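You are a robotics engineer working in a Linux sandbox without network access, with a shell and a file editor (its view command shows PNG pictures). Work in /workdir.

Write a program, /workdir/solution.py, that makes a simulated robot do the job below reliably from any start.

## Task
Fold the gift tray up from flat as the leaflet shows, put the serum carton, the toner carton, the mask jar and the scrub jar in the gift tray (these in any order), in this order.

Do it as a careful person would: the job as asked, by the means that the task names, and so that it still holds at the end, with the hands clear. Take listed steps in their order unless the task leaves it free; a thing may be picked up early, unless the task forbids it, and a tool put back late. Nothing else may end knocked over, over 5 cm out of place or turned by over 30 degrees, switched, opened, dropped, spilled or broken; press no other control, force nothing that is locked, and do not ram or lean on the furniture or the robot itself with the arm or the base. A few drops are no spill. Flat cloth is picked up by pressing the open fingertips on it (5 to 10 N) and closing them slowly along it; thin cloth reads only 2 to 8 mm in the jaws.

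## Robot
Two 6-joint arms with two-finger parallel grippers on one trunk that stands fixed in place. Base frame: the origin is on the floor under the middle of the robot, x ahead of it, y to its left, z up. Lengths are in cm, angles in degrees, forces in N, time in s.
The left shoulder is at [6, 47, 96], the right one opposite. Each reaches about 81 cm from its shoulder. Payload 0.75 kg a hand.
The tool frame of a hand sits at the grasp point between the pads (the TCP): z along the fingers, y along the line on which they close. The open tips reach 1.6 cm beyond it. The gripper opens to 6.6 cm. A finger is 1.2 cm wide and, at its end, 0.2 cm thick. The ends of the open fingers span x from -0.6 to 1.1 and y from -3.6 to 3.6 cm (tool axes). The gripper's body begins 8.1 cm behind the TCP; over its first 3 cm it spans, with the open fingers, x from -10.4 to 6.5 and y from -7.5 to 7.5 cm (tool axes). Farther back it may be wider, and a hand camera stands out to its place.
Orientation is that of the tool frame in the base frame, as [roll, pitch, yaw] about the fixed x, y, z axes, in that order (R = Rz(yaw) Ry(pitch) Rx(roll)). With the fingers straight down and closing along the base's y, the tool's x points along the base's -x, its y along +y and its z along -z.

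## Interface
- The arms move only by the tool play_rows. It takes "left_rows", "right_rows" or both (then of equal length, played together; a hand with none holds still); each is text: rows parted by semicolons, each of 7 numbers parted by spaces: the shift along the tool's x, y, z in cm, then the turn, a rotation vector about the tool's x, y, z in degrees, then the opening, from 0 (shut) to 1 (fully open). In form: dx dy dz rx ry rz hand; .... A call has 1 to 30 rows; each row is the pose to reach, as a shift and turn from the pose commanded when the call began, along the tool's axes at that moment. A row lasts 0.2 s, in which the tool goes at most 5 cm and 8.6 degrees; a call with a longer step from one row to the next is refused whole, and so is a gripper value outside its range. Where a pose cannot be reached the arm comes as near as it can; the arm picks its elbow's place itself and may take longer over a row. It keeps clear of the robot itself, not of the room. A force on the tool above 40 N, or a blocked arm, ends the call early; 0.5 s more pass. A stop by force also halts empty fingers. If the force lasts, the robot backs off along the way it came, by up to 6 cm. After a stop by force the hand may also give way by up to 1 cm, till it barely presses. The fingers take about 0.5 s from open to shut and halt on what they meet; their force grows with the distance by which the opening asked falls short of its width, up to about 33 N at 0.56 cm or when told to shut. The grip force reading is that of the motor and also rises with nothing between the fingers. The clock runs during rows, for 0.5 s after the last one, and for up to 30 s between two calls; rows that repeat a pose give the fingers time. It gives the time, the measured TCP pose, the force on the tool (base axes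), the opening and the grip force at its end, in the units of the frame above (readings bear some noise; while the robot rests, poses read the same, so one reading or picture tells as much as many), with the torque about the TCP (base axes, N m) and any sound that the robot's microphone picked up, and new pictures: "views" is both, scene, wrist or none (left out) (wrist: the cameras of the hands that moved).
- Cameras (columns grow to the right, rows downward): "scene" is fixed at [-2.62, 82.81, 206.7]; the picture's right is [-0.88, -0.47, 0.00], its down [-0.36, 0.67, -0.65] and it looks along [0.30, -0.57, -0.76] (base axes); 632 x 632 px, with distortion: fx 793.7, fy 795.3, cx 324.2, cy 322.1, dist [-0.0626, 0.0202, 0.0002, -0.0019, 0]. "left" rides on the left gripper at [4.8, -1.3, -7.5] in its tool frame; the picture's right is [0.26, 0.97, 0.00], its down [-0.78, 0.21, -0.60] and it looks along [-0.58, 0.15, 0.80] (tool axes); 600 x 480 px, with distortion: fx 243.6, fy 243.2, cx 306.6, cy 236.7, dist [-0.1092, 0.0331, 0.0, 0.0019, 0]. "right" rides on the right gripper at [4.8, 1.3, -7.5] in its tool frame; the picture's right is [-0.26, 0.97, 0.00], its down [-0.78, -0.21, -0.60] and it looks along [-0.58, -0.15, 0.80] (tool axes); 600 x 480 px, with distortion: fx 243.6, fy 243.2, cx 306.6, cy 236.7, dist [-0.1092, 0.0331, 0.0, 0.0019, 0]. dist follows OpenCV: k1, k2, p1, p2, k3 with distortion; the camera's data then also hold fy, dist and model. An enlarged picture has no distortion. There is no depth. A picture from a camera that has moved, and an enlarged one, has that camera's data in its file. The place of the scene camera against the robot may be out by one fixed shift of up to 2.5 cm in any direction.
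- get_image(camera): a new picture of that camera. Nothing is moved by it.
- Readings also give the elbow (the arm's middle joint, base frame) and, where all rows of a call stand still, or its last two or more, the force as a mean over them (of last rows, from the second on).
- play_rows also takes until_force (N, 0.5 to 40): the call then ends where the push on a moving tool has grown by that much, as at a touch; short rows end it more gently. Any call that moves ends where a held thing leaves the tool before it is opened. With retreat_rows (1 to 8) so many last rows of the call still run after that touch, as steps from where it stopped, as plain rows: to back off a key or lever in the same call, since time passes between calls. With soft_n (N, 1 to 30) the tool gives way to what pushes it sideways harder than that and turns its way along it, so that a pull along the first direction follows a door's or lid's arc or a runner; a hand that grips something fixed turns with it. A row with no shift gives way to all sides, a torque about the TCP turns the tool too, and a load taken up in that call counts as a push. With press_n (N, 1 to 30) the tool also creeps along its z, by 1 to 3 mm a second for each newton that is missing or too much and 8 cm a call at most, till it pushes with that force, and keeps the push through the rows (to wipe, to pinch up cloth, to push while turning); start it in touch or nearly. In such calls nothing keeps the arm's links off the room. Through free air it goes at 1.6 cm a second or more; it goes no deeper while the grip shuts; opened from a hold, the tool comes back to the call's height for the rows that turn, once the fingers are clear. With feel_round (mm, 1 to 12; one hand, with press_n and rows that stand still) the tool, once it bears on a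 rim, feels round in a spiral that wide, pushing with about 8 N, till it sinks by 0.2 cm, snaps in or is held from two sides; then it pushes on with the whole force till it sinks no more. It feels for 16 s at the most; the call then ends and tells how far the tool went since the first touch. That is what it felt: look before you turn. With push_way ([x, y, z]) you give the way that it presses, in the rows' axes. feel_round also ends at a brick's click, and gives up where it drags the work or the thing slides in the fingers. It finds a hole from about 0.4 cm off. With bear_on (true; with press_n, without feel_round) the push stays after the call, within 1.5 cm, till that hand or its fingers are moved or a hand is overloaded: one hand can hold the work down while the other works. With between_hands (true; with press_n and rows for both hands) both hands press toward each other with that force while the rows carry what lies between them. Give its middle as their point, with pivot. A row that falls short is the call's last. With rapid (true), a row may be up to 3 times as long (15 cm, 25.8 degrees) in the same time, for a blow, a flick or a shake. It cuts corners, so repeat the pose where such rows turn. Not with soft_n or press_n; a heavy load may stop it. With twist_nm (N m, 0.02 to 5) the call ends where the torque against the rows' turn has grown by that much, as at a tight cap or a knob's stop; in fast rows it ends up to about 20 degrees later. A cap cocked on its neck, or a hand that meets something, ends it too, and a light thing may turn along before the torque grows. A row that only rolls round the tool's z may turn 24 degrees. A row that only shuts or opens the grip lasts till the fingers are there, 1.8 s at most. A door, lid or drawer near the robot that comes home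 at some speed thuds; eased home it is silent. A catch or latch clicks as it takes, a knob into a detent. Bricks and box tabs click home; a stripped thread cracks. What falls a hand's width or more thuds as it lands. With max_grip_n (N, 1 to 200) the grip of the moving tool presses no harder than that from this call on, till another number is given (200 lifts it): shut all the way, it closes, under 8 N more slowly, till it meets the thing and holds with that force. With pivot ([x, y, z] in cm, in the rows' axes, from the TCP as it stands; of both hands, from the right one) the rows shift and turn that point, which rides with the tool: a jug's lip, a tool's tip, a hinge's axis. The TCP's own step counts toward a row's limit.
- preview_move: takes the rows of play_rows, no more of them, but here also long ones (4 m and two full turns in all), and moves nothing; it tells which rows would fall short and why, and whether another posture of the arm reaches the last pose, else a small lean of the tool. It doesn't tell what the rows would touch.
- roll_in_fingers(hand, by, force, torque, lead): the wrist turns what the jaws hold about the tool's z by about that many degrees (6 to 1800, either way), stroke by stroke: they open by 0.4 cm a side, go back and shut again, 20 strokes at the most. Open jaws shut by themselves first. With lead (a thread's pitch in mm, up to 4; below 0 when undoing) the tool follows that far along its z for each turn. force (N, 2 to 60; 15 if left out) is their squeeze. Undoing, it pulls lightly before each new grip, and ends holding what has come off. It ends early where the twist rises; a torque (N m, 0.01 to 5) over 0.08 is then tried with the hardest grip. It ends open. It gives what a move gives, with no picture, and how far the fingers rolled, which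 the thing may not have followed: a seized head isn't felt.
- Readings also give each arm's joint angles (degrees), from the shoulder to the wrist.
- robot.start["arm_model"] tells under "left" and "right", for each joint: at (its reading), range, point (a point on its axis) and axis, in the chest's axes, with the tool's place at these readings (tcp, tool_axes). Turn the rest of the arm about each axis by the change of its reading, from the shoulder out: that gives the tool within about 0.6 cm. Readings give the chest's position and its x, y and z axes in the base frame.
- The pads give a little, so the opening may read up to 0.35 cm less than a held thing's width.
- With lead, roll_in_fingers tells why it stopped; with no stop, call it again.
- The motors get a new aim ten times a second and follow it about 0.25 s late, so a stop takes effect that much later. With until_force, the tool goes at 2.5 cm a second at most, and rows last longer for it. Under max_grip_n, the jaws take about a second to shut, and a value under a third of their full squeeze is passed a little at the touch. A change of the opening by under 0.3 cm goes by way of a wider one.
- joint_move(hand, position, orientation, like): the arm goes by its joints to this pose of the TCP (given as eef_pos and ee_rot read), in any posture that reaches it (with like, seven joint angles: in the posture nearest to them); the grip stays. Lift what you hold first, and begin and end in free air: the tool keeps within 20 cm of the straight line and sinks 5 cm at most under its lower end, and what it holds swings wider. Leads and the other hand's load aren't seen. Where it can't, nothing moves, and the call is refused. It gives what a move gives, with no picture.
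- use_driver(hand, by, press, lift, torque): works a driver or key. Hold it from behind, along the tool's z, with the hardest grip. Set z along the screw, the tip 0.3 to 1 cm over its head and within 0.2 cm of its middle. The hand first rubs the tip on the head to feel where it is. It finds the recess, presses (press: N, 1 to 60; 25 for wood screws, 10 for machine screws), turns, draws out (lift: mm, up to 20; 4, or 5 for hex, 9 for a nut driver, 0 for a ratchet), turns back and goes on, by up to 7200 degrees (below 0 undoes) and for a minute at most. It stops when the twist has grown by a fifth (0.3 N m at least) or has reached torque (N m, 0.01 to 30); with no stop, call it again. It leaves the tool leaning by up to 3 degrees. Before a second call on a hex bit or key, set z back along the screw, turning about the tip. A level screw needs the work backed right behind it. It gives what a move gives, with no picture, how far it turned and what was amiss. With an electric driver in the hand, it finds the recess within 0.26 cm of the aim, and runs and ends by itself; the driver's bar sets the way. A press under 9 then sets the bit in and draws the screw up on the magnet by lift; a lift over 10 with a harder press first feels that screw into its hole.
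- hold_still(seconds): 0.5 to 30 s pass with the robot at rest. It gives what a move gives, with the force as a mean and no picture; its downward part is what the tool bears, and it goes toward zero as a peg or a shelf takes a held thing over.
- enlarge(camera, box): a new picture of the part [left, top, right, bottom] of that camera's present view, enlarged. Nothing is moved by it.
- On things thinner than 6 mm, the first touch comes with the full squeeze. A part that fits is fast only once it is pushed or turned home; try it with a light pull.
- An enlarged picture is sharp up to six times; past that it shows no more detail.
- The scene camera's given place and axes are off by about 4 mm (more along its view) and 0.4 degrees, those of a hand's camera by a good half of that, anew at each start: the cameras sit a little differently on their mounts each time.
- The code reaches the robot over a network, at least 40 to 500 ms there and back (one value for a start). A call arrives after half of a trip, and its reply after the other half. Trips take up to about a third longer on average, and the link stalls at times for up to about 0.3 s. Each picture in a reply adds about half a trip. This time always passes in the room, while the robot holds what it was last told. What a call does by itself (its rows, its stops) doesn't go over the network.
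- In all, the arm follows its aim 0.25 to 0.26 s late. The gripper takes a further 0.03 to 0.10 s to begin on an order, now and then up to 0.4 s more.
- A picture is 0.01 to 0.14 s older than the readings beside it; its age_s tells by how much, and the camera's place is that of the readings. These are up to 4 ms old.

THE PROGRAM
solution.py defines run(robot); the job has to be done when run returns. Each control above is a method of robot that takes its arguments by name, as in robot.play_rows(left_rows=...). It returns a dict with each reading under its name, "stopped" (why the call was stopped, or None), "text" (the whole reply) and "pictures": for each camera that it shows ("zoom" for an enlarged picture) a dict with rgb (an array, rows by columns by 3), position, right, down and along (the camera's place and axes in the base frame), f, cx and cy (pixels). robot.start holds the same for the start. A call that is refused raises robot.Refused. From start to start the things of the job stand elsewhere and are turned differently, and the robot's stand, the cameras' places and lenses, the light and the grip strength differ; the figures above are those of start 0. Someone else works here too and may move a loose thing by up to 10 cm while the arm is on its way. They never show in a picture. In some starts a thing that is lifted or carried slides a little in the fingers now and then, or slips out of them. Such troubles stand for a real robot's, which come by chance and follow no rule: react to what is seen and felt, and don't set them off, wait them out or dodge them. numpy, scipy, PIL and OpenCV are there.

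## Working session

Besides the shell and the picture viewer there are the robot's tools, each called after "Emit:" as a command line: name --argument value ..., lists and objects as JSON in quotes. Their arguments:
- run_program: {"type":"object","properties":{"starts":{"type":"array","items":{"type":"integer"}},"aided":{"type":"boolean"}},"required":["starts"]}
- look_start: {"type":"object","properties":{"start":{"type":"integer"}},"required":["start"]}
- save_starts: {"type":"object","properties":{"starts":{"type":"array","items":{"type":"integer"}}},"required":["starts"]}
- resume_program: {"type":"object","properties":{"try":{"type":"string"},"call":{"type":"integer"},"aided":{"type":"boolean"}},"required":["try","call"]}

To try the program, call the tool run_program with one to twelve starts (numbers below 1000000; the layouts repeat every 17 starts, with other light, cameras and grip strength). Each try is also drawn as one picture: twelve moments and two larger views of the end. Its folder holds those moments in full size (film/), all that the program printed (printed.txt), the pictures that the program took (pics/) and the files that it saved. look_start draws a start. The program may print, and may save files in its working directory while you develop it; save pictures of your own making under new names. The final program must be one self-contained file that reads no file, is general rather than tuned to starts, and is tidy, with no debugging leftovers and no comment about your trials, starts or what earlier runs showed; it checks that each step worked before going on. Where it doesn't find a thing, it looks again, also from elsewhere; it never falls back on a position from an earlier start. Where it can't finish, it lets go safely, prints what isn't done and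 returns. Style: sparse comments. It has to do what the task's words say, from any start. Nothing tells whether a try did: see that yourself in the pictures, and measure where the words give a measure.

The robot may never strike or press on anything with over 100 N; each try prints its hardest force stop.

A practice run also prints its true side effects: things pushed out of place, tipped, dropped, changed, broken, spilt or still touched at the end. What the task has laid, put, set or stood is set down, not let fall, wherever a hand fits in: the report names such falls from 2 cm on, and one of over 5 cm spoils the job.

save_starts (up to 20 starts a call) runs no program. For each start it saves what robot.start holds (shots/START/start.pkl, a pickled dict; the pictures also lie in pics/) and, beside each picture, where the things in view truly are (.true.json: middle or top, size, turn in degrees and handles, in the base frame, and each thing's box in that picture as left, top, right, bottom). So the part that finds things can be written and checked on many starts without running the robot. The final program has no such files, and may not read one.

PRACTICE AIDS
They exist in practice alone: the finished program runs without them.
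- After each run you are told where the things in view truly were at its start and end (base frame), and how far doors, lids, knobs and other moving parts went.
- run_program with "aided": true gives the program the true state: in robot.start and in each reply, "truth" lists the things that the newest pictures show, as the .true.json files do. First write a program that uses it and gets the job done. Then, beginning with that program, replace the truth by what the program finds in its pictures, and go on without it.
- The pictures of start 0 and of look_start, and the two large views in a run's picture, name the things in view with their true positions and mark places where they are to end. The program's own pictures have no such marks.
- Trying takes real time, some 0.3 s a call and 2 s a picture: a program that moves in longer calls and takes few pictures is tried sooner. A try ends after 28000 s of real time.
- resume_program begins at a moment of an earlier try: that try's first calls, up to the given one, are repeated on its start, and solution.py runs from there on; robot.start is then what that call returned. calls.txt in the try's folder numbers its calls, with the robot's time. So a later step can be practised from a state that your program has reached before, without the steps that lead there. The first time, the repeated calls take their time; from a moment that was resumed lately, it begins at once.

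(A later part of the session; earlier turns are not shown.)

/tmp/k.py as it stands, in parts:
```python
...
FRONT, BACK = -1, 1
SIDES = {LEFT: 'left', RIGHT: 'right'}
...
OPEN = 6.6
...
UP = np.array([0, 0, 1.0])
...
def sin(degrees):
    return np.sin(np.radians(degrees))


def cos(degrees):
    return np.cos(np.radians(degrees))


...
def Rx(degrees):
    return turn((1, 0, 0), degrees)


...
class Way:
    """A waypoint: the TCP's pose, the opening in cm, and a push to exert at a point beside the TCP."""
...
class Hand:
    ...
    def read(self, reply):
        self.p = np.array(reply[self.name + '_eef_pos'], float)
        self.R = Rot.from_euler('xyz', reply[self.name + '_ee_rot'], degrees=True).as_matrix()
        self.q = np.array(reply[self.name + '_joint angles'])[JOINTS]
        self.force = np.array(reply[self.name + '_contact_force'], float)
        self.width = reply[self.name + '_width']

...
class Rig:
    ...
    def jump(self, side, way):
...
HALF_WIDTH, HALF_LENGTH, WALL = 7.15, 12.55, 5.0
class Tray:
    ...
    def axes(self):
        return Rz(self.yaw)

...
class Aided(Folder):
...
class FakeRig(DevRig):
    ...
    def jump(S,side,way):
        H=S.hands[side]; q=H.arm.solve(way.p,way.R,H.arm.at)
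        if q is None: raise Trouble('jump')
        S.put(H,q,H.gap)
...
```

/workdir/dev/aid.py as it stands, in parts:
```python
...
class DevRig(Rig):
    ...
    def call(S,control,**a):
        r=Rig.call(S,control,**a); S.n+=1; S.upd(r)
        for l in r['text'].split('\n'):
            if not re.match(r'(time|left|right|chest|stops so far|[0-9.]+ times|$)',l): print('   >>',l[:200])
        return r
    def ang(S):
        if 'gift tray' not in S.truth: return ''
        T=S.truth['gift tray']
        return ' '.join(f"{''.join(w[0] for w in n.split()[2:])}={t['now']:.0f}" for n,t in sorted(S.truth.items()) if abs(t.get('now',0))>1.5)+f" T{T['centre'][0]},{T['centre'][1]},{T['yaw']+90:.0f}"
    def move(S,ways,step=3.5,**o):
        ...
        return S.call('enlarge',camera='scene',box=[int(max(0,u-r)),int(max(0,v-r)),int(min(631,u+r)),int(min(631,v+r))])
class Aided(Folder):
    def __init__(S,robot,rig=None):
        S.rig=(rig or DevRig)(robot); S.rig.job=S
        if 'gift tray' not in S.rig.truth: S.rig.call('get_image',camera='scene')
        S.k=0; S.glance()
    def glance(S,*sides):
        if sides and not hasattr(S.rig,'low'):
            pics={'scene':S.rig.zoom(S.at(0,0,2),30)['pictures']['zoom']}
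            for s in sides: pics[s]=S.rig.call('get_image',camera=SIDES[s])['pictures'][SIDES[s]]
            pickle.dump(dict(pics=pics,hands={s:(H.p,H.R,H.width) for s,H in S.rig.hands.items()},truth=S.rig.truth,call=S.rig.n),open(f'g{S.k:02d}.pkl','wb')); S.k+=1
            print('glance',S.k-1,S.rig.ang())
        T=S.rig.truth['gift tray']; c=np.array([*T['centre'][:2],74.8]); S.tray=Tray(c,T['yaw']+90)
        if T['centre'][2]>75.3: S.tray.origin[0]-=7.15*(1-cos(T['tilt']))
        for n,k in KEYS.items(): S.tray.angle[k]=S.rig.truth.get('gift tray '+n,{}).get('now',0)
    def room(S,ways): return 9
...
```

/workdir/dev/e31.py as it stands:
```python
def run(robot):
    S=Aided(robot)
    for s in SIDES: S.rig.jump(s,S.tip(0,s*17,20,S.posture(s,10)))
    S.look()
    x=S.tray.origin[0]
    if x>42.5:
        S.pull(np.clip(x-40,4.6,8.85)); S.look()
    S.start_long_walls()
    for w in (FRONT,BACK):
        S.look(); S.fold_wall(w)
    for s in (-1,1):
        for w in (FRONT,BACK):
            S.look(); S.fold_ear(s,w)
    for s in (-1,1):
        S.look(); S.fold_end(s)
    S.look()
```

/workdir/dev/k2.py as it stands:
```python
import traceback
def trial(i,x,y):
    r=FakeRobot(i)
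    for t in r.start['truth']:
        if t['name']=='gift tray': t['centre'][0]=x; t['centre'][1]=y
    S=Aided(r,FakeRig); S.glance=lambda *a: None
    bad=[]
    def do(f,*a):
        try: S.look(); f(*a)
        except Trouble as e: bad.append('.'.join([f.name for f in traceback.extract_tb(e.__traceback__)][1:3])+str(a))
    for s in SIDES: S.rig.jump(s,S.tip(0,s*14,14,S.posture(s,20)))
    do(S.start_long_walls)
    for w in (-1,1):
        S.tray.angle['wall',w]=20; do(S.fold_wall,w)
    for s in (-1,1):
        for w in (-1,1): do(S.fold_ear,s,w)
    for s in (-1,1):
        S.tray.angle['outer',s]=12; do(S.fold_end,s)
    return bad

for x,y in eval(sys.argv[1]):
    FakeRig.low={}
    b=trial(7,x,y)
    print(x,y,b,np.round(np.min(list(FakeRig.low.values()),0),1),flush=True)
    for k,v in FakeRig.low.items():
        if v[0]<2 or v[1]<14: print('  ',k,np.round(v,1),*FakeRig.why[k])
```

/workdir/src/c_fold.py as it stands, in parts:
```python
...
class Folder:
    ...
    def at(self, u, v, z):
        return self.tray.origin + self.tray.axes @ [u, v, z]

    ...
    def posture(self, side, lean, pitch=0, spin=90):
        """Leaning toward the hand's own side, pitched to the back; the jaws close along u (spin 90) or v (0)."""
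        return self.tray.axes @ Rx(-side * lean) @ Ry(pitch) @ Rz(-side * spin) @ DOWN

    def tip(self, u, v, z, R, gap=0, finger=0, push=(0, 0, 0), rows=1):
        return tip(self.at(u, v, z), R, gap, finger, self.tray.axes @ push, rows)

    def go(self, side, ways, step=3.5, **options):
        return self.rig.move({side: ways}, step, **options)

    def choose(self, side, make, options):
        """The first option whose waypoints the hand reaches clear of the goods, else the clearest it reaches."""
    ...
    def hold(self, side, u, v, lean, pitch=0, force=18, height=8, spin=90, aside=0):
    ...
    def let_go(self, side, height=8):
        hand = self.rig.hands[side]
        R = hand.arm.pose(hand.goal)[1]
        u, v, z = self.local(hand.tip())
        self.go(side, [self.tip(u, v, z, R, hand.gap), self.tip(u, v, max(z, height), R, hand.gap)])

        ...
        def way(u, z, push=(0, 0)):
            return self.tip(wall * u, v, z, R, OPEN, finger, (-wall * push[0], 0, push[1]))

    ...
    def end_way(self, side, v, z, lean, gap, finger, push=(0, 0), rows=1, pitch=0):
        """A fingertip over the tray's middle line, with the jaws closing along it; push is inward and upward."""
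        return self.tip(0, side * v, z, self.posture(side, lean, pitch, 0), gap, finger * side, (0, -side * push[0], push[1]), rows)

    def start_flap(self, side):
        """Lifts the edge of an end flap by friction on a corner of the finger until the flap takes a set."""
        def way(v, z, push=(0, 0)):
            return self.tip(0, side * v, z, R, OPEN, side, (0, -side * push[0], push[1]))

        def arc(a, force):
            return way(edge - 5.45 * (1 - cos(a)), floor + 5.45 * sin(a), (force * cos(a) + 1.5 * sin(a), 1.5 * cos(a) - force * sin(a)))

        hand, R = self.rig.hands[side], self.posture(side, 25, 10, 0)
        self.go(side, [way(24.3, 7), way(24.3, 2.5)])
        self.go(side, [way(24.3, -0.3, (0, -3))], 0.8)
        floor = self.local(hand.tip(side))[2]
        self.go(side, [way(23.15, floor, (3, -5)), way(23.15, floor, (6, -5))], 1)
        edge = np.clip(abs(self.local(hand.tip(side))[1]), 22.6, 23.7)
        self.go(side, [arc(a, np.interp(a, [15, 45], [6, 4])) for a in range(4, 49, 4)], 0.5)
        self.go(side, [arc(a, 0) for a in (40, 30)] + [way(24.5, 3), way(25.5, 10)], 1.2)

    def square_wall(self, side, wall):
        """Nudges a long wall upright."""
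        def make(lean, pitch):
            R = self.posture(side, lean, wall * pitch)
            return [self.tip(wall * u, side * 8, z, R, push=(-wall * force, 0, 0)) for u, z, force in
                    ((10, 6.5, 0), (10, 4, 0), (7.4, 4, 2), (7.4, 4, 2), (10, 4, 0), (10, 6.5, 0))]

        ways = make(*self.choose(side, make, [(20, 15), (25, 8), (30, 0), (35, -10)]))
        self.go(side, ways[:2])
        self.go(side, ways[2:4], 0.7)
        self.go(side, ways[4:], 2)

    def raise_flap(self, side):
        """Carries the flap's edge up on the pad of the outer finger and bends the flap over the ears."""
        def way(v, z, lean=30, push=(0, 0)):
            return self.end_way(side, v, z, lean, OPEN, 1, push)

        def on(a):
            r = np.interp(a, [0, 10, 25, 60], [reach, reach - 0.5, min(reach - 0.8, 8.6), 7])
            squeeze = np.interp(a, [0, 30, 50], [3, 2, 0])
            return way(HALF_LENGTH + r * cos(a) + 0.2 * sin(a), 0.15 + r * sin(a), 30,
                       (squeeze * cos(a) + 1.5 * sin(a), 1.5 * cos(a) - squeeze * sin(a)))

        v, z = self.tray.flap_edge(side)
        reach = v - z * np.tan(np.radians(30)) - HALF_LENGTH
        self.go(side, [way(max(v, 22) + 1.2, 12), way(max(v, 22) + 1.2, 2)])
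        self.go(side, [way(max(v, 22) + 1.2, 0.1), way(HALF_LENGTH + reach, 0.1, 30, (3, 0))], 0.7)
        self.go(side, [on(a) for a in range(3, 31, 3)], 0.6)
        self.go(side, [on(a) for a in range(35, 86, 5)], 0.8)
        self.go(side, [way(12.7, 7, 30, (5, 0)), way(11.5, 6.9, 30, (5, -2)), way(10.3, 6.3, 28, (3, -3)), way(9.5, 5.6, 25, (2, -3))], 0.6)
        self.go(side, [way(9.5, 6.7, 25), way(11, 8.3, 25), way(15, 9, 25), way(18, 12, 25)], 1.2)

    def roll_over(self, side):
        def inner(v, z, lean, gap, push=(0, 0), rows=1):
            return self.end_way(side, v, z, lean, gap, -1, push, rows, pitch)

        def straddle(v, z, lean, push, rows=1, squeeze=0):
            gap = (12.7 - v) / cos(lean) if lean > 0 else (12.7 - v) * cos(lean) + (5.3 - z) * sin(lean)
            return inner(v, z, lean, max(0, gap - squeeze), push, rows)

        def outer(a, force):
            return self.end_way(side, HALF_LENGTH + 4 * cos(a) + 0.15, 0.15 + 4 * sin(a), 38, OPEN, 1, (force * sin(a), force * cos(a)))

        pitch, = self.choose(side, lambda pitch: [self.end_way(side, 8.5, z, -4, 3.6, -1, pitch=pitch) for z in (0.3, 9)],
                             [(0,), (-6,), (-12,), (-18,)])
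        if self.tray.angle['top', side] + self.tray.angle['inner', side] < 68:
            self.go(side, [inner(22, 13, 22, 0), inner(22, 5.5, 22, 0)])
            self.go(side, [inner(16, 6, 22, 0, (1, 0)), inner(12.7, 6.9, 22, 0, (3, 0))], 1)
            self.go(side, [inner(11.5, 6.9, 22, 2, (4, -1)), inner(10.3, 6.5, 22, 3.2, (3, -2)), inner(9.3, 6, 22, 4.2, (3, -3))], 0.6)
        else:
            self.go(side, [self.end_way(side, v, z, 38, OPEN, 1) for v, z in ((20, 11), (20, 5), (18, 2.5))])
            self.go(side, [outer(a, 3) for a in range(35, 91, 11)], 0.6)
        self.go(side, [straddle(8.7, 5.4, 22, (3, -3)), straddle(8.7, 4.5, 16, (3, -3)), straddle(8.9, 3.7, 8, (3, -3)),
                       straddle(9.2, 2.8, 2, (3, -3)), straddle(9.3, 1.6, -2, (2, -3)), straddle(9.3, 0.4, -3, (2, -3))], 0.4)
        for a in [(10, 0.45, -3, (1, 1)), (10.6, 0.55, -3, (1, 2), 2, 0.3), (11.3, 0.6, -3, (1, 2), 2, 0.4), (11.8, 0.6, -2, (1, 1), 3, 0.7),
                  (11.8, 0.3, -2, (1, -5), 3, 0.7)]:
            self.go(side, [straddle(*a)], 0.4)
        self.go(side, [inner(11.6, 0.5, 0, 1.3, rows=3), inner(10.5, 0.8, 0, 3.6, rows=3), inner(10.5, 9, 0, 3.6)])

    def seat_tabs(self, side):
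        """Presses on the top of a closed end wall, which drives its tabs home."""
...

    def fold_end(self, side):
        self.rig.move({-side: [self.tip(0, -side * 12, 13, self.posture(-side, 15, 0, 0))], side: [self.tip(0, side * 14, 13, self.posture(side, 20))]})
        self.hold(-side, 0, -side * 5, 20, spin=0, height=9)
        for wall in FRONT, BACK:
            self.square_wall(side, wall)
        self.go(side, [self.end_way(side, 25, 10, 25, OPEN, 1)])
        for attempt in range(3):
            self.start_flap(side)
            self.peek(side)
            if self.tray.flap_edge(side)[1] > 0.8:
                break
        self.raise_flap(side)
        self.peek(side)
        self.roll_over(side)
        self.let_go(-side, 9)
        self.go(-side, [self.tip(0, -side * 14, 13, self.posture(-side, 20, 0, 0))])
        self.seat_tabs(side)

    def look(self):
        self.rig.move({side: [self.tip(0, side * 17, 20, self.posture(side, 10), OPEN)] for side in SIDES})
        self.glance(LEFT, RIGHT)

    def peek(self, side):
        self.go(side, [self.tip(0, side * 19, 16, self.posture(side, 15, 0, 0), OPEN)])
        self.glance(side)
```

```bash
cd /workdir; python3 - <<'E'
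s=open('src/c_fold.py').read()
a=s.index("    def start_flap(self, side):"); b=s.index("    def square_wall(")
s=s[:a]+'''    def start_flap(self, side):
        """Takes a long wall in the jaws and tips the tray over one end, so that the board bends the flap there."""
        def make(wall, lean, most):
            pivot = self.at(0, side * HALF_LENGTH, 0)
            grip = self.tip(wall * HALF_WIDTH, side * 9.3, 1, self.posture(side, lean))

            def tipped(angle, force=5, rows=1):
                Q = self.tray.axes @ Rx(-side * angle) @ self.tray.axes.T
                return Way(pivot + Q @ (grip.p - pivot), Q @ grip.R, 0, -force * UP, rows=rows)

            return ([Way(grip.p + z * UP, grip.R, 3.5) for z in (7, 0)] + [tipped(0, 0, 5)]
                    + [tipped(a) for a in np.linspace(5, most, 12)] + [tipped(most, rows=5)]
                    + [tipped(a, 3) for a in np.linspace(most, 0, 10)] + [Way(grip.p, grip.R, 3, rows=4), Way(grip.p + 9 * UP, grip.R, 3)])

        ways = make(*self.choose(side, make, [(wall, lean, most) for most in (55, 48) for wall in (FRONT, BACK) for lean in (-5, 0, 5)]))
        self.rig.move({side: ways[:1], -side: [self.tip(0, -side * 28, 20, self.posture(-side, 15))]})
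        self.go(side, ways[1:3], 2)
        self.go(side, ways[3:16])
        self.go(side, ways[16:-2])
        self.go(side, ways[-2:])

'''+s[b:]
s=s.replace("""        self.go(side, [way(12.7, 7, 30, (5, 0)), way(11.5, 6.9, 30, (5, -2)), way(10.3, 6.3, 28, (3, -3)), way(9.5, 5.6, 25, (2, -3))], 0.6)
        self.go(side, [way(9.5, 6.7, 25), way(11, 8.3, 25), way(15, 9, 25), way(18, 12, 25)], 1.2)
""","""        self.go(side, [over(a, 6) for a in range(0, 106, 15)] + [over(105, 6, 6)], 0.4)
        self.go(side, [way(11, 6.3), way(12.5, 7.8), way(16, 8), way(20, 9), way(21, 12)], 1.2)
""")
s=s.replace("""        def way(v, z, lean=30, push=(0, 0)):
            return self.end_way(side, v, z, lean, OPEN, 1, push)

        def on(a):""","""        def way(v, z, lean=30, push=(0, 0), rows=1):
            return self.end_way(side, v, z, lean, OPEN, 1, push, rows)

        def over(a, force, rows=1):
            return way(HALF_LENGTH - 1.65 * sin(a) + 0.15 * cos(a), 5.3 + 1.65 * cos(a) + 0.15 * sin(a), 30, (force * cos(a) + 1, -force * sin(a)), rows)

        def on(a):""")
s=s.replace("""        for a in [(10, 0.45, -3, (1, 1)), (10.6, 0.55, -3, (1, 2), 2, 0.3), (11.3, 0.6, -3, (1, 2), 2, 0.4), (11.8, 0.6, -2, (1, 1), 3, 0.7),
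                  (11.8, 0.3, -2, (1, -5), 3, 0.7)]:
            self.go(side, [straddle(*a)], 0.4)
        self.go(side, [inner(11.6, 0.5, 0, 1.3, rows=3), inner(10.5, 0.8, 0, 3.6, rows=3), inner(10.5, 9, 0, 3.6)])
""","""        self.go(side, [straddle(10, 0.45, -3, (1, 1)), straddle(10.6, 0.55, -3, (1, 2), 2, 0.3), straddle(11.3, 0.6, -3, (1, 2), 2, 0.4),
                       straddle(11.8, 0.6, -2, (1, 1), 3, 0.7)], 0.4)
        self.go(side, [inner(11.65, 0.6, -1, 1.1, rows=3), inner(11.65, 1.4, 0, 1.1, rows=3)])
        self.go(side, [inner(12.2, 1.4, 0, 0, rows=7)], max_grip_n=9)
        self.go(side, [inner(12.2, 0.5, 0, 0, (0, -18), 5)])
        self.go(side, [inner(11.6, 0.8, 0, 1.3, rows=3), inner(8.6, 1, 0, OPEN, rows=4), inner(8.6, 9, 0, OPEN)], max_grip_n=200)
""")
a=s.index("    def fold_end(self, side):"); b=s.index("    def look(self):")
s=s[:a]+'''    def fold_end(self, side):
        self.start_flap(side)
        self.look()
        self.rig.move({-side: [self.tip(0, -side * 12, 13, self.posture(-side, 15, 0, 0))], side: [self.tip(0, side * 14, 13, self.posture(side, 20))]})
        self.hold(-side, 0, -side * 5, 20, spin=0, height=9)
        for wall in FRONT, BACK:
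            self.square_wall(side, wall)
        self.glance()
        self.raise_flap(side)
        self.peek(side)
        self.roll_over(side)
        self.let_go(-side, 9)
        self.go(-side, [self.tip(0, -side * 14, 13, self.posture(-side, 20, 0, 0))])
        self.seat_tabs(side)

'''+s[b:]
open('src/c_fold.py','w').write(s)
s=open('dev/aid.py').read()
s=s.replace("KEYS={","""import builtins
def print(*a,**k):
    with open('log.txt','a') as f: builtins.print(*a,file=f)
KEYS={""",1)
s=s.replace("stops so far|","stops so far|taken|")
open('dev/aid.py','w').write(s)
s=open('dev/k2.py').read()
s="print=builtins.print\n"+s
open('dev/k2.py','w').write(s)
s=open('pr').read()
s=s.replace('/workdir/runs/$1*/printed.txt','$(ls /workdir/runs/$1*/log.txt /workdir/runs/$1*/*/log.txt /workdir/runs/$1*/printed.txt 2>/dev/null | sort | head -1)')
open('pr','w').write(s)
E
./kk "[(38,8),(42.5,-11),(38,-11),(43.5,8)]" | grep -v fold_ear; ls runs/056_start7; grep -n "" runs/056_start7/calls.txt | sed -n 112,122p; grep -n -B1 -A2 "glance 7" runs/056_start7/printed.txt | cut -c1-60;  grep -n -B3 "glance 7" runs/056_start12/printed.txt | cut -c1-60
```

```text
38 8 [] [ 1.8 19.6 15.2]
42.5 -11 [] [ 1.8 17.8 19.7]
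38 -11 [] [ 1.8 13.3 15.2]
   fold_end.square_wall:486 [ 6.4 13.3 17.5] 2 7 [ -3.   -7.5 -11. ] [-10.6  -2.7  -8.1] [-0.   5.   0.1] [-0.  -8.   6.5]
   fold_end.square_wall:487 [ 6.1 13.9 18.1] 4 5 [ -3.   -7.5 -11. ] [-10.6   2.7  -8.1] [-0.   5.   0.1] [ 7.4 -8.   4. ]
43.5 8 [] [ 1.2 18.4 20.7]
   fold_wall.crease:402 [ 1.2 28.9 21.5] 48 49 [-7.6 -2.7 -8.1] [-10.6  -2.7  -8.1] [3.4 6.  2. ] [-1.5 -1.   0.1]
calls.txt
film
film.png
g00.pkl
g01.pkl
g02.pkl
g03.pkl
g04.pkl
g05.pkl
g06.pkl
g07.pkl
g08.pkl
g09.pkl
pics
printed.txt
solution.py
112:112 213.4 s play_rows
113:113 214.7 s play_rows
114:114 216.4 s play_rows
115:115 218.1 s play_rows
116:116 219.6 s play_rows
117:117 221.8 s play_rows
118:118 223.5 s play_rows
119:119 225.1 s play_rows
120:120 228.4 s play_rows
121:121 230.1 s play_rows
122:122 231.6 s play_rows
112-   >> taken
113:glance 7 bw=83 fw=82 lbe=89 lfe=92 rbe=87 rfe=88 T40.5,-
114-[110] fold_end l [ 0.1 12.1 13. ] e[ 0.1  0.1 -0. ] F[-1
115-[110] fold_end r [  0.1 -13.8  13.1] e[0.1 0.2 0.1] F[2.
110-[106] look r [  3.4 -16.9  20.1][ -3.2 -16.9  20.1] e[0.
111-   >> taken
112-   >> taken
113:glance 7 bw=83 fw=81 lbe=90 lfe=89 rbe=86 rfe=90 T40.9,7
```

```bash
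cd /workdir; cat > dev/e32.py <<'E'
def run(robot):
    S=Aided(robot)
    for s in SIDES: S.rig.jump(s,S.tip(0,s*17,21,S.posture(s,10)))
    for s in (-1,1):
        S.glance(); S.fold_end(s); S.look()
E
RES=7 ./mk2 dev/e32.py
```

```text
(no output)
```

Emit:
resume_program --try "056_start7" --call 109 --aided true

```text
start 7: the program ran to its end; ended at 394 s after 94 calls; force stops 1, the hardest at 40 N; side effects: none; picture: runs/057_start7/film.png
truly, at the start (base frame, cm): gift tray middle [38.6, -2.1, 74.9], turned -90.0 degrees; serum carton middle [33.0, 35.6, 76.3], turned 27.0 degrees; gift tray inside top [39.0, -2.1, 75.1], turned -90.0 degrees; toner carton middle [47.7, -38.5, 76.5], turned -43.0 degrees; mask jar middle [48.2, 32.8, 76.8], turned -82.0 degrees; scrub jar middle [52.5, -24.9, 76.8], turned -165.0 degrees; gift tray right outer wall middle [38.7, -17.2, 74.9], turned to 0.0 degrees (shut 90.0, open 0.0); gift tray right wall top middle [38.7, -20.1, 74.9], turned to -0.0 degrees (shut 90.0, open 0.0); gift tray right inner wall middle [38.8, -22.9, 74.9], turned to 0.0 degrees (shut 90.0, open 0.0); gift tray right front ear middle [29.1, -17.6, 74.9], turned to 0.0 degrees (shut 90.0, open 0.0); gift tray right back ear middle [48.3, -17.4, 74.9], turned to 0.0 degrees (shut 90.0, open 0.0); gift tray left front ear middle [28.9, 13.3, 74.9], turned to 0.0 degrees (shut 90.0, open 0.0); gift tray left outer wall middle [38.5, 13.1, 74.9], turned to 0.0 degrees (shut 90.0, open 0.0); gift tray left wall top middle [38.4, 16.0, 74.9], turned to -0.0 degrees (shut 90.0, open 0.0); blue work board middle [40.6, -2.1, 74.4], turned -90.0 degrees; gift tray left inner wall middle [38.4, 18.8, 74.9], turned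 to -0.0 degrees (shut 90.0, open 0.0)
truly, at the end (base frame, cm): gift tray middle [42.4, -3.2, 74.9], turned -107.0 degrees; serum carton middle [33.1, 35.7, 76.3], turned 27.0 degrees; gift tray inside top [42.7, -3.3, 75.1], turned -107.0 degrees; toner carton middle [47.8, -38.7, 76.5], turned -43.0 degrees; mask jar middle [48.4, 32.8, 76.8], turned -82.0 degrees; scrub jar middle [52.6, -24.9, 76.8], turned -165.0 degrees; gift tray right inner wall middle [37.6, -18.6, 79.1], turned to 10.3 degrees (shut 90.0, open 0.0); gift tray right wall top middle [37.3, -19.8, 76.6], turned to 92.2 degrees (shut 90.0, open 0.0); gift tray left inner wall middle [48.4, 16.6, 76.1], turned to 16.6 degrees (shut 90.0, open 0.0); gift tray right outer wall middle [38.0, -17.6, 75.6], turned to 14.5 degrees (shut 90.0, open 0.0); gift tray right back ear middle [45.9, -20.2, 77.2], turned to -16.1 degrees (shut 90.0, open 0.0); gift tray left front ear middle [38.0, 13.5, 77.5], turned to -40.0 degrees (shut 90.0, open 0.0); gift tray left back ear middle [54.7, 9.1, 77.3], turned to -14.7 degrees (shut 90.0, open 0.0); gift tray right front ear middle [29.4, -14.4, 77.6], turned to -43.9 degrees (shut 90.0, open 0.0); gift tray left wall top middle [47.6, 14.1, 75.0], turned to 7.7 degrees (shut 90.0, open 0.0); gift tray left outer wall middle [46.8, 11.3, 74.9], turned to 0.0 degrees (shut 90.0, open 0.0)
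truly, parts that move: gift tray right outer wall turns from 90 (shut) to 0 (open) degrees: 0 at the start, 0 to 72.7 on the way, 14.5 at the end; gift tray right wall top turns from 90 (shut) to 0 (open) degrees: -0 at the start, -0 to 155.5 on the way, 92.2 at the end; gift tray right inner wall turns from 90 (shut) to 0 (open) degrees: 0 at the start, 0 to 25.5 on the way, 10.3 at the end; gift tray right front ear turns from 90 (shut) to 0 (open) degrees: 0 at the start, -78.9 to 1.1 on the way, -43.9 at the end; gift tray right back ear turns from 90 (shut) to 0 (open) degrees: 0 at the start, -36.1 to 0.6 on the way, -16.1 at the end; gift tray left front ear turns from 90 (shut) to 0 (open) degrees: 0 at the start, -78.9 to 1.4 on the way, -40 at the end; gift tray left outer wall turns from 90 (shut) to 0 (open) degrees: 0 at the start, 0 to 13.9 on the way, 0 at the end; gift tray left wall top turns from 90 (shut) to 0 (open) degrees: -0 at the start, -0 to 27.7 on the way, 7.7 at the end
```

```bash
cd /workdir; W=170 ./pr 057 "start_flap|raise|roll|seat|>>|glance" | sed -e 's/[lr][bf]e=[-0-9]* //g'
```

```text
[3] start_flap r [-5.7 -9.4 8.1][-9.2 -9.4 8.1] e[-0.3 -0 0.1] F[-4 -6 -0.] bw=78 fw=95 T42.2,-2.6,-14
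[3] start_flap l [0 28.3 19.9] e[0.1 0.3 -0.1] F[8 -3 1.] bw=78 fw=95 T42.2,-2.6,-14
[4] start_flap r [-7.3 -9.4 0.8] e[-0.3 0 -0.2] F[1 1 3.] bw=78 fw=92 T42.3,-2.8,-15
[5] start_flap r [-7.7 -11.7 2.3] e[-0.6 0 -0.4] F[-2 1 7.] bw=78 fw=101 riw=6 row=17 rwt=7 T41.5,-5.2,-13
[6] start_flap r [-7.2 -9.6 0.8] e[-0.2 -0.3 -0.2] F[-5 -7 4.] bw=78 fw=92 row=4 T42.6,-3.2,-15
[7] start_flap r [-5.8 -9.4 9.8][-8.8 -9.4 9.8] e[-0.1 -0 -0.2] F[-0 -0 -2.] bw=78 fw=92 row=4 T42.6,-3.1,-15
glance 0 bw=78 fw=92 row=4 T42.6,-3.1,-15
[22] raise_flap r [-0.1 -24.1 2.1][-0.1 -18.4 5.5] e[-0.1 0.2 0.2] F[1 1 2.] bw=83 fw=95 row=4 T42.6,-3.2,-16
[23] raise_flap r [0.1 -22.4 0.2][0.2 -16.7 3.5] e[0.2 0.1 0.1] F[-4 -5 2.] bw=83 fw=95 riw=2 row=8 rwt=3 T42.6,-3.2,-16
[24] raise_flap r [0 -19.7 4.3][0.1 -14.1 7.7] e[0.1 0.1 0 ] F[-2 -3 -4.] bw=81 fw=95 riw=9 row=29 rwt=10 T42.7,-3.2,-16
[25] raise_flap r [0.1 -13.7 7.1][0.2 -8 10.4] e[0.1 -0.4 -0 ] F[-8 -8 3.] bw=78 fw=94 riw=10 row=73 rwt=20 T42.7,-3.2,-16
[26] raise_flap r [-0 -11.4 4.5][-0.1 -5.6 7.7] e[-0.2 -0.4 -0.5] F[1 1 5.] bw=77 fw=91 riw=9 row=70 rwt=117 T42.8,-3.2,-15
[27] raise_flap r [-0.1 -21 11.8][-0.1 -15.3 15.1] e[-0.1 0 -0.2] F[-1 -0 -3.] bw=78 fw=91 row=41 rwt=61 T42.8,-3.2,-15
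glance 1 bw=78 fw=91 row=41 rwt=61 T42.8,-3.2,-15
[31] roll_over r [-0 -21.8 5.6] e[0 0.2 0.1] F[1 2 3.] bw=78 fw=91 row=40 rwt=61 T42.8,-3.2,-15
[32] roll_over r [-0.2 -12.2 7.1] e[-0.1 0.6 0.1] F[-4 -5 1.] bw=78 fw=91 riw=2 row=61 rwt=77 T42.8,-3.2,-15
[33] roll_over r [-0.3 -12.8 4.6][-0.2 -8.9 6.2] e[-0.1 0.5 0.2] F[-5 -6 6.] bw=78 fw=91 riw=5 row=62 rwt=124 T42.8,-3.2,-15
[34] roll_over r [-0.3 -11.7 0.8][-0.3 -8.6 0.7] e[-0.1 0.7 0.2] F[-4 -5 6.] bw=78 fw=91 riw=22 row=30 rwt=155 T42.8,-3.2,-15
[35] roll_over r [-0.2 -11.4 0.7] e[-0 0.4 0.1] F[5 6 -4.] bw=78 fw=91 riw=21 row=30 rwt=155 T42.8,-3.2,-15
[36] roll_over r [-0.1 -12.3 1.5][-0.1 -11.3 1.5] e[0 0.4 0.1] F[5 7 -2.] bw=78 fw=91 riw=15 row=25 rwt=155 T42.8,-3.2,-15
[37] roll_over r [0 -12.1 1.6] e[0 0 0.2] F[0 2 -1.] bw=78 fw=91 riw=13 row=31 rwt=156 T42.8,-3.2,-15
[38] roll_over r [0 -12.6 0.5] e[-0.1 -0.4 -0 ] F[-2 -2 23.] bw=78 fw=91 riw=26 rwt=154 T42.8,-3.2,-15
[39] roll_over r [-0.1 -15.1 9 ][-0.1 -8.5 9 ] e[-0.1 0.1 0 ] F[-0 -1 -4.] bw=78 fw=91 riw=10 row=14 rwt=92 T42.8,-3.2,-15
[42] seat_tabs r [0.1 -11.4 6.4] e[0.1 0 -0.1] F[1 1 2.] bw=78 fw=91 riw=10 row=14 rwt=92 T42.8,-3.2,-15
[43] seat_tabs r [-0.5 -12.2 3.6] e[-0.6 -0.5 -1.6] F[2 0 2.] bw=78 fw=91 riw=10 row=14 rwt=92 T42.8,-3.2,-15
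[44] seat_tabs r [-0.2 -11.6 9 ] e[-0.2 -0.1 0 ] F[-0 -1 -3.] bw=78 fw=91 riw=10 row=14 rwt=92 T42.8,-3.2,-15
glance 2 bw=78 fw=91 riw=10 row=14 rwt=92 T42.8,-3.2,-15
[49] start_flap l [-9.2 9.2 8.1][-5.6 9.2 8.1] e[-0.3 -0 0.1] F[1 -1 2.] bw=78 fw=91 riw=10 row=14 rwt=92 T42.8,-3.2,-15
[49] start_flap r [0.1 -28 20 ] e[0 -0 0.] F[5 3 1.] bw=78 fw=91 riw=10 row=14 rwt=92 T42.8,-3.2,-15
[50] start_flap l [-7.6 9.4 0.5] e[-0.3 0.1 -0.5] F[-3 3 1.] bw=78 fw=92 riw=10 row=14 rwt=92 T42.1,-3.2,-17
[51] start_flap l [-7.4 12 2.5] e[0 0.4 -0.3] F[2 -2 10.] bw=78 fw=94 liw=6 low=14 lwt=7 riw=10 row=14 rwt=92 T43.2,0.1,-20
[52] start_flap l [-7.4 9.4 0.6] e[-0.1 0.2 -0.4] F[-4 6 3.] bw=78 fw=92 riw=10 row=14 rwt=92 T42.3,-3.2,-17
[53] start_flap l [-8.7 9.2 9.9][-5.7 9.2 9.9] e[-0.1 -0.1 -0.1] F[1 0 -3.] bw=78 fw=92 riw=10 row=14 rwt=92 T42.3,-3.2,-17
glance 3 bw=78 fw=92 riw=10 row=15 rwt=92 T42.3,-3.2,-17
[68] raise_flap l [-0.1 18.5 5.4][-0.1 24.2 2.2] e[-0.1 -0.1 0.2] F[1 -2 3.] bw=83 fw=95 riw=10 row=15 rwt=92 T42.3,-3.2,-17
[69] raise_flap l [0.4 17.6 3.5][0.2 23.2 0.1] e[0.4 0.2 0 ] F[-2 8 1.] bw=83 fw=95 riw=10 row=15 rwt=92 T42.3,-3.2,-17
[70] raise_flap l [0.4 13.9 8.4][0.3 19.5 4.9] e[0.2 -0.3 0.6] F[0 5 0.] bw=83 fw=95 liw=44 lwt=28 riw=10 row=15 rwt=92 T42.3,-3.2,-17
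[71] raise_flap l [-0.4 6.7 10.6][-0.4 12.3 7.2] e[-0.6 -0.8 0.1] F[-7 5 -0.] bw=83 fw=95 liw=44 lwt=28 riw=10 row=15 rwt=92 T42.3,-3.2,-1
[72] raise_flap l [-0.5 5.8 6.8][-0.4 11.7 3.7] e[-0.2 0.7 -1.4] F[0 -1 2.] bw=83 fw=95 liw=44 lwt=8 riw=10 row=15 rwt=92 T42.3,-3.2,-17
[73] raise_flap l [-0.1 15.2 15.1][-0.1 20.9 11.9] e[-0.1 -0 -0.1] F[-0 0 -4.] bw=83 fw=95 liw=17 lwt=8 riw=10 row=15 rwt=92 T42.3,-3.2,-1
glance 4 bw=83 fw=95 liw=17 lwt=8 riw=10 row=15 rwt=92 T42.3,-3.2,-17
[77] roll_over l [0 22.3 5.5] e[0.1 0.3 0 ] F[1 0 2.] bw=83 fw=95 liw=17 lwt=8 riw=10 row=15 rwt=92 T42.3,-3.2,-17
[78] roll_over l [-0.7 10.8 7.2] e[-1.2 -1.6 0.3] F[-7 6 2.] bw=83 fw=95 liw=17 lwt=8 riw=10 row=15 rwt=92 T42.3,-3.2,-17
[79] roll_over l [-0.7 7.9 5.8][-0.7 11.7 4.1] e[-1.1 -1.1 -0.3] F[-6 4 1.] bw=83 fw=95 liw=17 lwt=8 riw=10 row=15 rwt=92 T42.3,-3.2,-17
[80] roll_over l [-0.8 8 0.1][-0.8 11.2 0.2] e[-1.1 -0.9 -0.3] F[-8 9 5.] bw=83 fw=95 liw=17 lwt=8 riw=10 row=15 rwt=92 T42.4,-3.2,-17
[81] roll_over l [-0.3 11 0.6] e[-0.5 -0.6 0 ] F[8 -8 -4.] bw=83 fw=95 liw=17 lwt=8 riw=10 row=15 rwt=92 T42.4,-3.2,-17
[82] roll_over l [-0.2 11.6 1.2][-0.2 12.7 1.2] e[-0.2 -0 -0.2] F[5 -5 -3.] bw=83 fw=95 liw=17 lwt=8 riw=10 row=15 rwt=92 T42.4,-3.2,-17
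[83] roll_over l [-0.1 12.2 1.3] e[-0 0.1 -0.1] F[5 -5 -3.] bw=83 fw=95 liw=17 lwt=8 riw=10 row=15 rwt=92 T42.4,-3.2,-17
[84] roll_over l [-0.4 12.5 0.1] e[-0.3 0.4 -0.4] F[0 -2 20.] bw=83 fw=95 liw=17 lwt=8 riw=10 row=15 rwt=92 T42.4,-3.2,-17
[85] roll_over l [-0.1 8.4 8.8][-0.1 15 8.8] e[-0.1 -0.1 -0.2] F[-1 -0 -3.] bw=83 fw=95 liw=17 lwt=8 riw=10 row=15 rwt=92 T42.4,-3.2,-17
[88] seat_tabs l [0 11.5 6.6] e[0 -0 0.1] F[2 -0 2.] bw=83 fw=95 liw=17 lwt=8 riw=10 row=14 rwt=92 T42.4,-3.2,-17
[89] seat_tabs l [-1.1 11.7 2.9] e[-0.9 0.4 -2.3] F[0 0 2.] bw=83 fw=95 liw=17 lwt=8 riw=10 row=14 rwt=92 T42.4,-3.2,-17
[90] seat_tabs l [-0.2 11.4 9 ] e[-0.2 -0.1 -0 ] F[2 -2 -4.] bw=83 fw=95 liw=17 lwt=8 riw=10 row=14 rwt=92 T42.4,-3.2,-17
glance 5 bw=83 fw=95 liw=17 lwt=8 riw=10 row=14 rwt=92 T42.4,-3.2,-17
```

```bash
cd /workdir; python3 - <<'E'
s=open('src/c_fold.py').read()
a=s.index("    def start_flap(self, side):"); b=s.index("    def square_wall(")
s=s[:a]+'''    def start_flap(self, side):
        """Takes an ear in the jaws and tips the tray over that end, so that the board bends the flap."""
        def make(wall, lean):
            pivot = self.at(0, side * HALF_LENGTH, 0)
            grip = self.tip(wall * 4.3, side * 12.35, 1.8, self.posture(side, lean, 0, 0))

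            def tipped(angle, force=5, rows=1):
                Q = self.tray.axes @ Rx(-side * angle) @ self.tray.axes.T
                return Way(pivot + Q @ (grip.p - pivot), Q @ grip.R, 0, -force * UP, rows=rows)

            return ([Way(grip.p + z * UP, grip.R, 4) for z in (6, 0)] + [tipped(0, 0, 5)]
                    + [tipped(a) for a in np.linspace(4, 48 - lean, 12)] + [tipped(48 - lean, rows=5)]
                    + [tipped(a, 3) for a in np.linspace(48 - lean, 0, 10)] + [Way(grip.p, grip.R, 2, rows=4), Way(grip.p + 8 * UP, grip.R, 2)])

        ways = make(*self.choose(side, make, [(FRONT, 0), (BACK, 0), (FRONT, 5)]))
        self.rig.move({side: ways[:1], -side: [self.tip(0, -side * 28, 20, self.posture(-side, 15))]})
        self.go(side, ways[1:3], 2)
        self.go(side, ways[3:16])
        self.go(side, ways[16:-2])
        self.go(side, ways[-2:])

'''+s[b:]
open('src/c_fold.py','w').write(s)
s=open('dev/aid.py').read()
s=s.replace("""        if sides and not hasattr(S.rig,'low'):""","""        if sides and not S.PICS and not hasattr(S.rig,'low'):
            print('glance',S.rig.ang())
        if sides and S.PICS:""")
s=s.replace("class Aided(Folder):","class Aided(Folder):\n    PICS=False")
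open('dev/aid.py','w').write(s)
E
./kk "[(38,8),(42.5,-11),(38,-11),(43.5,8)]" | grep -v -E "fold_ear|square|crease"; RES=7 ./mk2 dev/e31.py
```

```text
38 8 [] [ 1.8 19.6 15.2]
42.5 -11 [] [ 1.8 17.8 19.7]
38 -11 [] [ 1.8 13.3 15.2]
43.5 8 [] [ 1.2 18.4 20.7]
```

Emit:
run_program --starts '[7,12]' --aided true

```text
start 7: the program crashed; ended at 270 s after 112 calls; force stops 1, the hardest at 40 N; side effects: gift tray is still touched; gift tray right roll is still touched; gift tray right inner is still touched; picture: runs/058_start7/film.png
truly, at the start (base frame, cm): gift tray middle [38.6, -2.1, 74.9], turned -90.0 degrees; serum carton middle [33.0, 35.6, 76.3], turned 27.0 degrees; gift tray inside top [39.0, -2.1, 75.1], turned -90.0 degrees; toner carton middle [47.7, -38.5, 76.5], turned -43.0 degrees; mask jar middle [48.2, 32.8, 76.8], turned -82.0 degrees; scrub jar middle [52.5, -24.9, 76.8], turned -165.0 degrees; gift tray right outer wall middle [38.7, -17.2, 74.9], turned to 0.0 degrees (shut 90.0, open 0.0); gift tray right wall top middle [38.7, -20.1, 74.9], turned to -0.0 degrees (shut 90.0, open 0.0); gift tray right inner wall middle [38.8, -22.9, 74.9], turned to 0.0 degrees (shut 90.0, open 0.0); gift tray right front ear middle [29.1, -17.6, 74.9], turned to 0.0 degrees (shut 90.0, open 0.0); gift tray right back ear middle [48.3, -17.4, 74.9], turned to 0.0 degrees (shut 90.0, open 0.0); gift tray left front ear middle [28.9, 13.3, 74.9], turned to 0.0 degrees (shut 90.0, open 0.0); gift tray left outer wall middle [38.5, 13.1, 74.9], turned to 0.0 degrees (shut 90.0, open 0.0); gift tray left wall top middle [38.4, 16.0, 74.9], turned to -0.0 degrees (shut 90.0, open 0.0); blue work board middle [40.6, -2.1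, 74.4], turned -90.0 degrees; gift tray left inner wall middle [38.4, 18.8, 74.9], turned to -0.0 degrees (shut 90.0, open 0.0)
truly, at the end (base frame, cm): gift tray middle [38.6, -2.3, 74.9], turned -84.0 degrees; serum carton middle [33.1, 35.6, 76.3], turned 27.0 degrees; gift tray inside top [39.0, -2.2, 75.1], turned -84.0 degrees; toner carton middle [47.8, -38.7, 76.5], turned -43.0 degrees; mask jar middle [48.3, 32.8, 76.8], turned -82.0 degrees; scrub jar middle [52.6, -24.9, 76.8], turned -165.0 degrees; gift tray right inner wall middle [39.6, -11.6, 79.9], turned to 2.4 degrees (shut 90.0, open 0.0); gift tray right wall top middle [39.8, -14.4, 80.0], turned to 89.6 degrees (shut 90.0, open 0.0); gift tray right outer wall middle [39.9, -14.8, 77.5], turned to 90.6 degrees (shut 90.0, open 0.0); gift tray right front ear middle [35.8, -14.7, 77.5], turned to 92.2 degrees (shut 90.0, open 0.0); blue work board middle [40.7, -2.1, 74.4], turned -90.0 degrees; gift tray left front ear middle [33.4, 9.4, 77.5], turned to 92.2 degrees (shut 90.0, open 0.0); gift tray left back ear middle [41.4, 10.3, 77.4], turned to 90.2 degrees (shut 90.0, open 0.0); gift tray left outer wall middle [37.1, 12.8, 75.0], turned to 0.3 degrees (shut 90.0, open 0.0); gift tray back wall middle [45.8, -1.6, 77.5], turned to 89.1 degrees (shut 90.0, open 0.0); gift tray front wall middle [31.4, -3.0, 77.5], turned to 88.0 degrees (shut 90.0, open 0.0)
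truly, parts that move: gift tray right outer wall turns from 90 (shut) to 0 (open) degrees: 0 at the start, 0 to 90.6 on the way, 90.6 at the end; gift tray right wall top turns from 90 (shut) to 0 (open) degrees: -0 at the start, -0 to 95.7 on the way, 89.6 at the end; gift tray right inner wall turns from 90 (shut) to 0 (open) degrees: 0 at the start, 0 to 10.4 on the way, 2.4 at the end; gift tray right front ear turns from 90 (shut) to 0 (open) degrees: 0 at the start, -78.8 to 164.5 on the way, 92.2 at the end; gift tray right back ear turns from 90 (shut) to 0 (open) degrees: 0 at the start, -78.9 to 163 on the way, 96.4 at the end; gift tray left front ear turns from 90 (shut) to 0 (open) degrees: 0 at the start, -78.8 to 172 on the way, 92.2 at the end; gift tray left outer wall turns from 90 (shut) to 0 (open) degrees: 0 at the start, 0 to 2.3 on the way, 0.3 at the end; gift tray left wall top turns from 90 (shut) to 0 (open) degrees: -0 at the start, -0 to -0 on the way, -0 at the end
Traceback (most recent call last):
  File "solution.py", line 662, in run
    S.look(); S.fold_end(s)
              ~~~~~~~~~~^^^
  File "solution.py", line 575, in fold_end
    self.roll_over(side)
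    ~~~~~~~~~~~~~~^^^^^^
  File "solution.py", line 533, in roll_over
    self.go(side, [straddle(8.7, 5.4, 22, (3, -3)), straddle(8.7, 4.5, 16, (3, -3)), straddle(8.9, 3.7, 8, (3, -3)),
    ~~~~~~~^^^^^^^^^^^^^^^^^^^^^^^^^^^^^^^^^^^^^^^^^^^^^^^^^^^^^^^^^^^^^^^^^^^^^^^^^^^^^^^^^^^^^^^^^^^^^^^^^^^^^^^^^
  File "solution.py", line 302, in go
    return self.rig.move({side: ways}, step, **options)
           ~~~~~~~~~~~~~^^^^^^^^^^^^^^^^^^^^^^^^^^^^^^^
  File "solution.py", line 617, in move
    try: return Rig.move(S,ways,step,**o)
                ~~~~~~~~^^^^^^^^^^^^^^^^^
  File "solution.py", line 253, in move
    raise Trouble(stopped)
<run_path>.Trouble: stopped in row 12 (right hand): the force on the tool passed its limit at 40 N (the readings are from after the stop); the commanded pose is now the measured one

start 12: the program crashed; ended at 258 s after 112 calls; force stops 1, the hardest at 40 N; side effects: gift tray is still touched; gift tray right inner is still touched; picture: runs/058_start12/film.png
truly, at the start (base frame, cm): gift tray middle [39.4, 7.7, 74.9], turned -89.0 degrees; serum carton middle [57.1, 38.0, 76.5], turned -114.0 degrees; gift tray inside top [39.8, 7.7, 75.1], turned -89.0 degrees; toner carton middle [53.9, -24.5, 76.5], turned -171.0 degrees; mask jar middle [54.9, 24.8, 76.8], turned -25.0 degrees; scrub jar middle [31.9, -29.3, 76.6], turned 155.0 degrees; gift tray left back ear middle [48.6, 23.4, 74.9], turned to 0.0 degrees (shut 90.0, open 0.0); gift tray left wall top middle [39.0, 25.8, 74.9], turned to -0.0 degrees (shut 90.0, open 0.0); gift tray left inner wall middle [38.9, 28.6, 74.9], turned to -0.0 degrees (shut 90.0, open 0.0); gift tray left outer wall middle [39.0, 22.9, 74.9], turned to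 0.0 degrees (shut 90.0, open 0.0); gift tray right front ear middle [30.1, -7.9, 74.9], turned to 0.0 degrees (shut 90.0, open 0.0); gift tray left front ear middle [29.5, 22.9, 74.9], turned to 0.0 degrees (shut 90.0, open 0.0); gift tray right inner wall middle [39.8, -13.1, 74.9], turned to -0.0 degrees (shut 90.0, open 0.0); gift tray right wall top middle [39.8, -10.3, 74.9], turned to -0.0 degrees (shut 90.0, open 0.0); gift tray right outer wall middle [39.7, -7.4, 74.9], turned to 0.0 degrees (shut 90.0, open 0.0); gift tray back wall middle [49.1, 7.9, 74.9], turned to -0.0 degrees (shut 90.0, open 0.0)
truly, at the end (base frame, cm): gift tray middle [40.0, 7.7, 74.9], turned -85.0 degrees; serum carton middle [57.2, 38.0, 76.5], turned -114.0 degrees; gift tray inside top [40.4, 7.8, 75.1], turned -85.0 degrees; toner carton middle [54.0, -24.5, 76.5], turned -171.0 degrees; mask jar middle [55.0, 24.8, 76.8], turned -25.0 degrees; scrub jar middle [32.0, -29.3, 76.6], turned 155.0 degrees; gift tray right inner wall middle [40.9, -1.6, 79.9], turned to 2.0 degrees (shut 90.0, open 0.0); gift tray right wall top middle [41.2, -4.4, 80.0], turned to 91.1 degrees (shut 90.0, open 0.0); gift tray right outer wall middle [41.2, -4.8, 77.5], turned to 90.2 degrees (shut 90.0, open 0.0); gift tray right front ear middle [37.2, -4.8, 77.4], turned to 91.2 degrees (shut 90.0, open 0.0); gift tray right back ear middle [45.1, -4.1, 77.4], turned to 89.8 degrees (shut 90.0, open 0.0); blue work board middle [41.5, 7.8, 74.4], turned -89.0 degrees; gift tray left back ear middle [42.8, 20.5, 77.4], turned to 87.1 degrees (shut 90.0, open 0.0); gift tray left front ear middle [34.8, 19.7, 77.4], turned to 87.6 degrees (shut 90.0, open 0.0); gift tray left outer wall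 middle [38.6, 22.8, 75.0], turned to 0.1 degrees (shut 90.0, open 0.0); gift tray back wall middle [47.1, 8.4, 77.5], turned to 89.3 degrees (shut 90.0, open 0.0)
truly, parts that move: gift tray left back ear turns from 90 (shut) to 0 (open) degrees: 0 at the start, -78.9 to 165.5 on the way, 87.1 at the end; gift tray left wall top turns from 90 (shut) to 0 (open) degrees: -0 at the start, -0 to -0 on the way, -0 at the end; gift tray left inner wall turns from 90 (shut) to 0 (open) degrees: -0 at the start, -0 to -0 on the way, -0 at the end; gift tray left outer wall turns from 90 (shut) to 0 (open) degrees: 0 at the start, 0 to 1.4 on the way, 0.1 at the end; gift tray right front ear turns from 90 (shut) to 0 (open) degrees: 0 at the start, -78.7 to 167 on the way, 91.2 at the end; gift tray left front ear turns from 90 (shut) to 0 (open) degrees: 0 at the start, -78.7 to 166.4 on the way, 87.6 at the end; gift tray right inner wall turns from 90 (shut) to 0 (open) degrees: -0 at the start, -0 to 14 on the way, 2 at the end; gift tray right wall top turns from 90 (shut) to 0 (open) degrees: -0 at the start, -0 to 99.6 on the way, 91.1 at the end
Traceback (most recent call last):
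  File "solution.py", line 662, in run
    S.look(); S.fold_end(s)
              ~~~~~~~~~~^^^
  File "solution.py", line 575, in fold_end
    self.roll_over(side)
    ~~~~~~~~~~~~~~^^^^^^
  File "solution.py", line 533, in roll_over
    self.go(side, [straddle(8.7, 5.4, 22, (3, -3)), straddle(8.7, 4.5, 16, (3, -3)), straddle(8.9, 3.7, 8, (3, -3)),
    ~~~~~~~^^^^^^^^^^^^^^^^^^^^^^^^^^^^^^^^^^^^^^^^^^^^^^^^^^^^^^^^^^^^^^^^^^^^^^^^^^^^^^^^^^^^^^^^^^^^^^^^^^^^^^^^^
  File "solution.py", line 302, in go
    return self.rig.move({side: ways}, step, **options)
           ~~~~~~~~~~~~~^^^^^^^^^^^^^^^^^^^^^^^^^^^^^^^
  File "solution.py", line 617, in move
    try: return Rig.move(S,ways,step,**o)
                ~~~~~~~~^^^^^^^^^^^^^^^^^
  File "solution.py", line 253, in move
    raise Trouble(stopped)
<run_path>.Trouble: stopped in row 14 (right hand): the force on the tool passed its limit at 40 N (the readings are from after the stop); the commanded pose is now the measured one
```

```bash
cd /workdir; W=150 ./pr 058_start7 "start_flap|raise|roll|seat|>>" | sed -e 's/[lr][bf]e=[-0-9]* //g' -e 's/[bf]w=[-0-9]* //g' | head -30
```

```text
[86] start_flap r [-4.2 -14.3 7.6][-4.2 -10.4 7.6] e[0.1 -0 -0.2] F[-4 -5 1.] T40.5,-2.1,0
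[86] start_flap l [0.1 28.1 20 ] e[0.1 0.1 0 ] F[5 -2 1.] T40.5,-2.1,0
[87] start_flap r [-4.2 -12.4 1.5] e[0.1 0.1 -0.3] F[2 0 2.] T40.3,-2.7,0
[88] start_flap r [-4.6 -14.3 0.5] e[-0.3 -0.4 -0.6] F[0 0 3.] row=46 T40.5,-6.6,0
[89] start_flap r [-4.5 -12.6 1.5] e[-0.2 -0.2 -0.3] F[-3 -5 2.] row=21 T38.6,-2.2,6
[90] start_flap r [-4.2 -13.3 9.8][-4.2 -11.2 9.8] e[0.1 0.1 0 ] F[0 -1 -3.] row=20 T38.6,-2.2,6
[102] raise_flap r [0.2 -24 1.9][0.2 -18.3 5.2] e[0.2 -0 -0.1] F[2 0 2.] row=15 T38.6,-2.3,6
[103] raise_flap r [-0.1 -20.1 0.3][0.1 -14.5 3.7] e[-0.1 0.8 0.2] F[-4 -3 2.] row=20 T38.6,-2.3,6
[104] raise_flap r [-0.3 -18.4 4 ][-0.1 -12.7 7.4] e[-0.3 0.7 0.1] F[0 -0 -4.] riw=4 row=38 rwt=4 T38.6,-2.3,6
[105] raise_flap r [-0.1 -13.1 7.1][-0.1 -7.4 10.5] e[-0.1 0.2 0 ] F[-5 -4 1.] riw=4 row=84 rwt=5 T38.6,-2.3,6
[106] raise_flap r [-0.3 -10.5 4.9][-0.5 -4.9 8.1] e[-0.4 0.3 -0.1] F[-0 2 10.] riw=10 row=85 rwt=96 T38.6,-2.
[107] raise_flap r [-0 -20.9 11.9][-0 -15.2 15.2] e[-0 0.1 -0.1] F[-1 0 -4.] row=47 rwt=51 T38.6,-2.3,6
[109] roll_over r [-0.1 -22.1 5.5] e[-0.1 -0.1 -0 ] F[1 1 2.] row=47 rwt=51 T38.6,-2.3,6
[110] roll_over r [-0.3 -11.7 7.2] e[-0.4 0.9 0.3] F[-6 -5 1.] row=76 rwt=56 T38.6,-2.3,6
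[111] roll_over r [-0.4 -11.9 5.3][-0.4 -8.1 7 ] e[-0.5 1.2 0.9] F[-7 -7 15.] row=90 rwt=70 T38.6,-2.3,6
 >> stopped in row 12 (right hand): the force on the tool passed its limit at 40 N (the readings are from after the stop); the commanded pose is now t
[112] roll_over r [0 -11.5 5.3][0.1 -6.7 5.6] e[-0.1 0 -0.1] F[2 3 6.] riw=2 row=85 rwt=96 T38.6,-2.3,6
```

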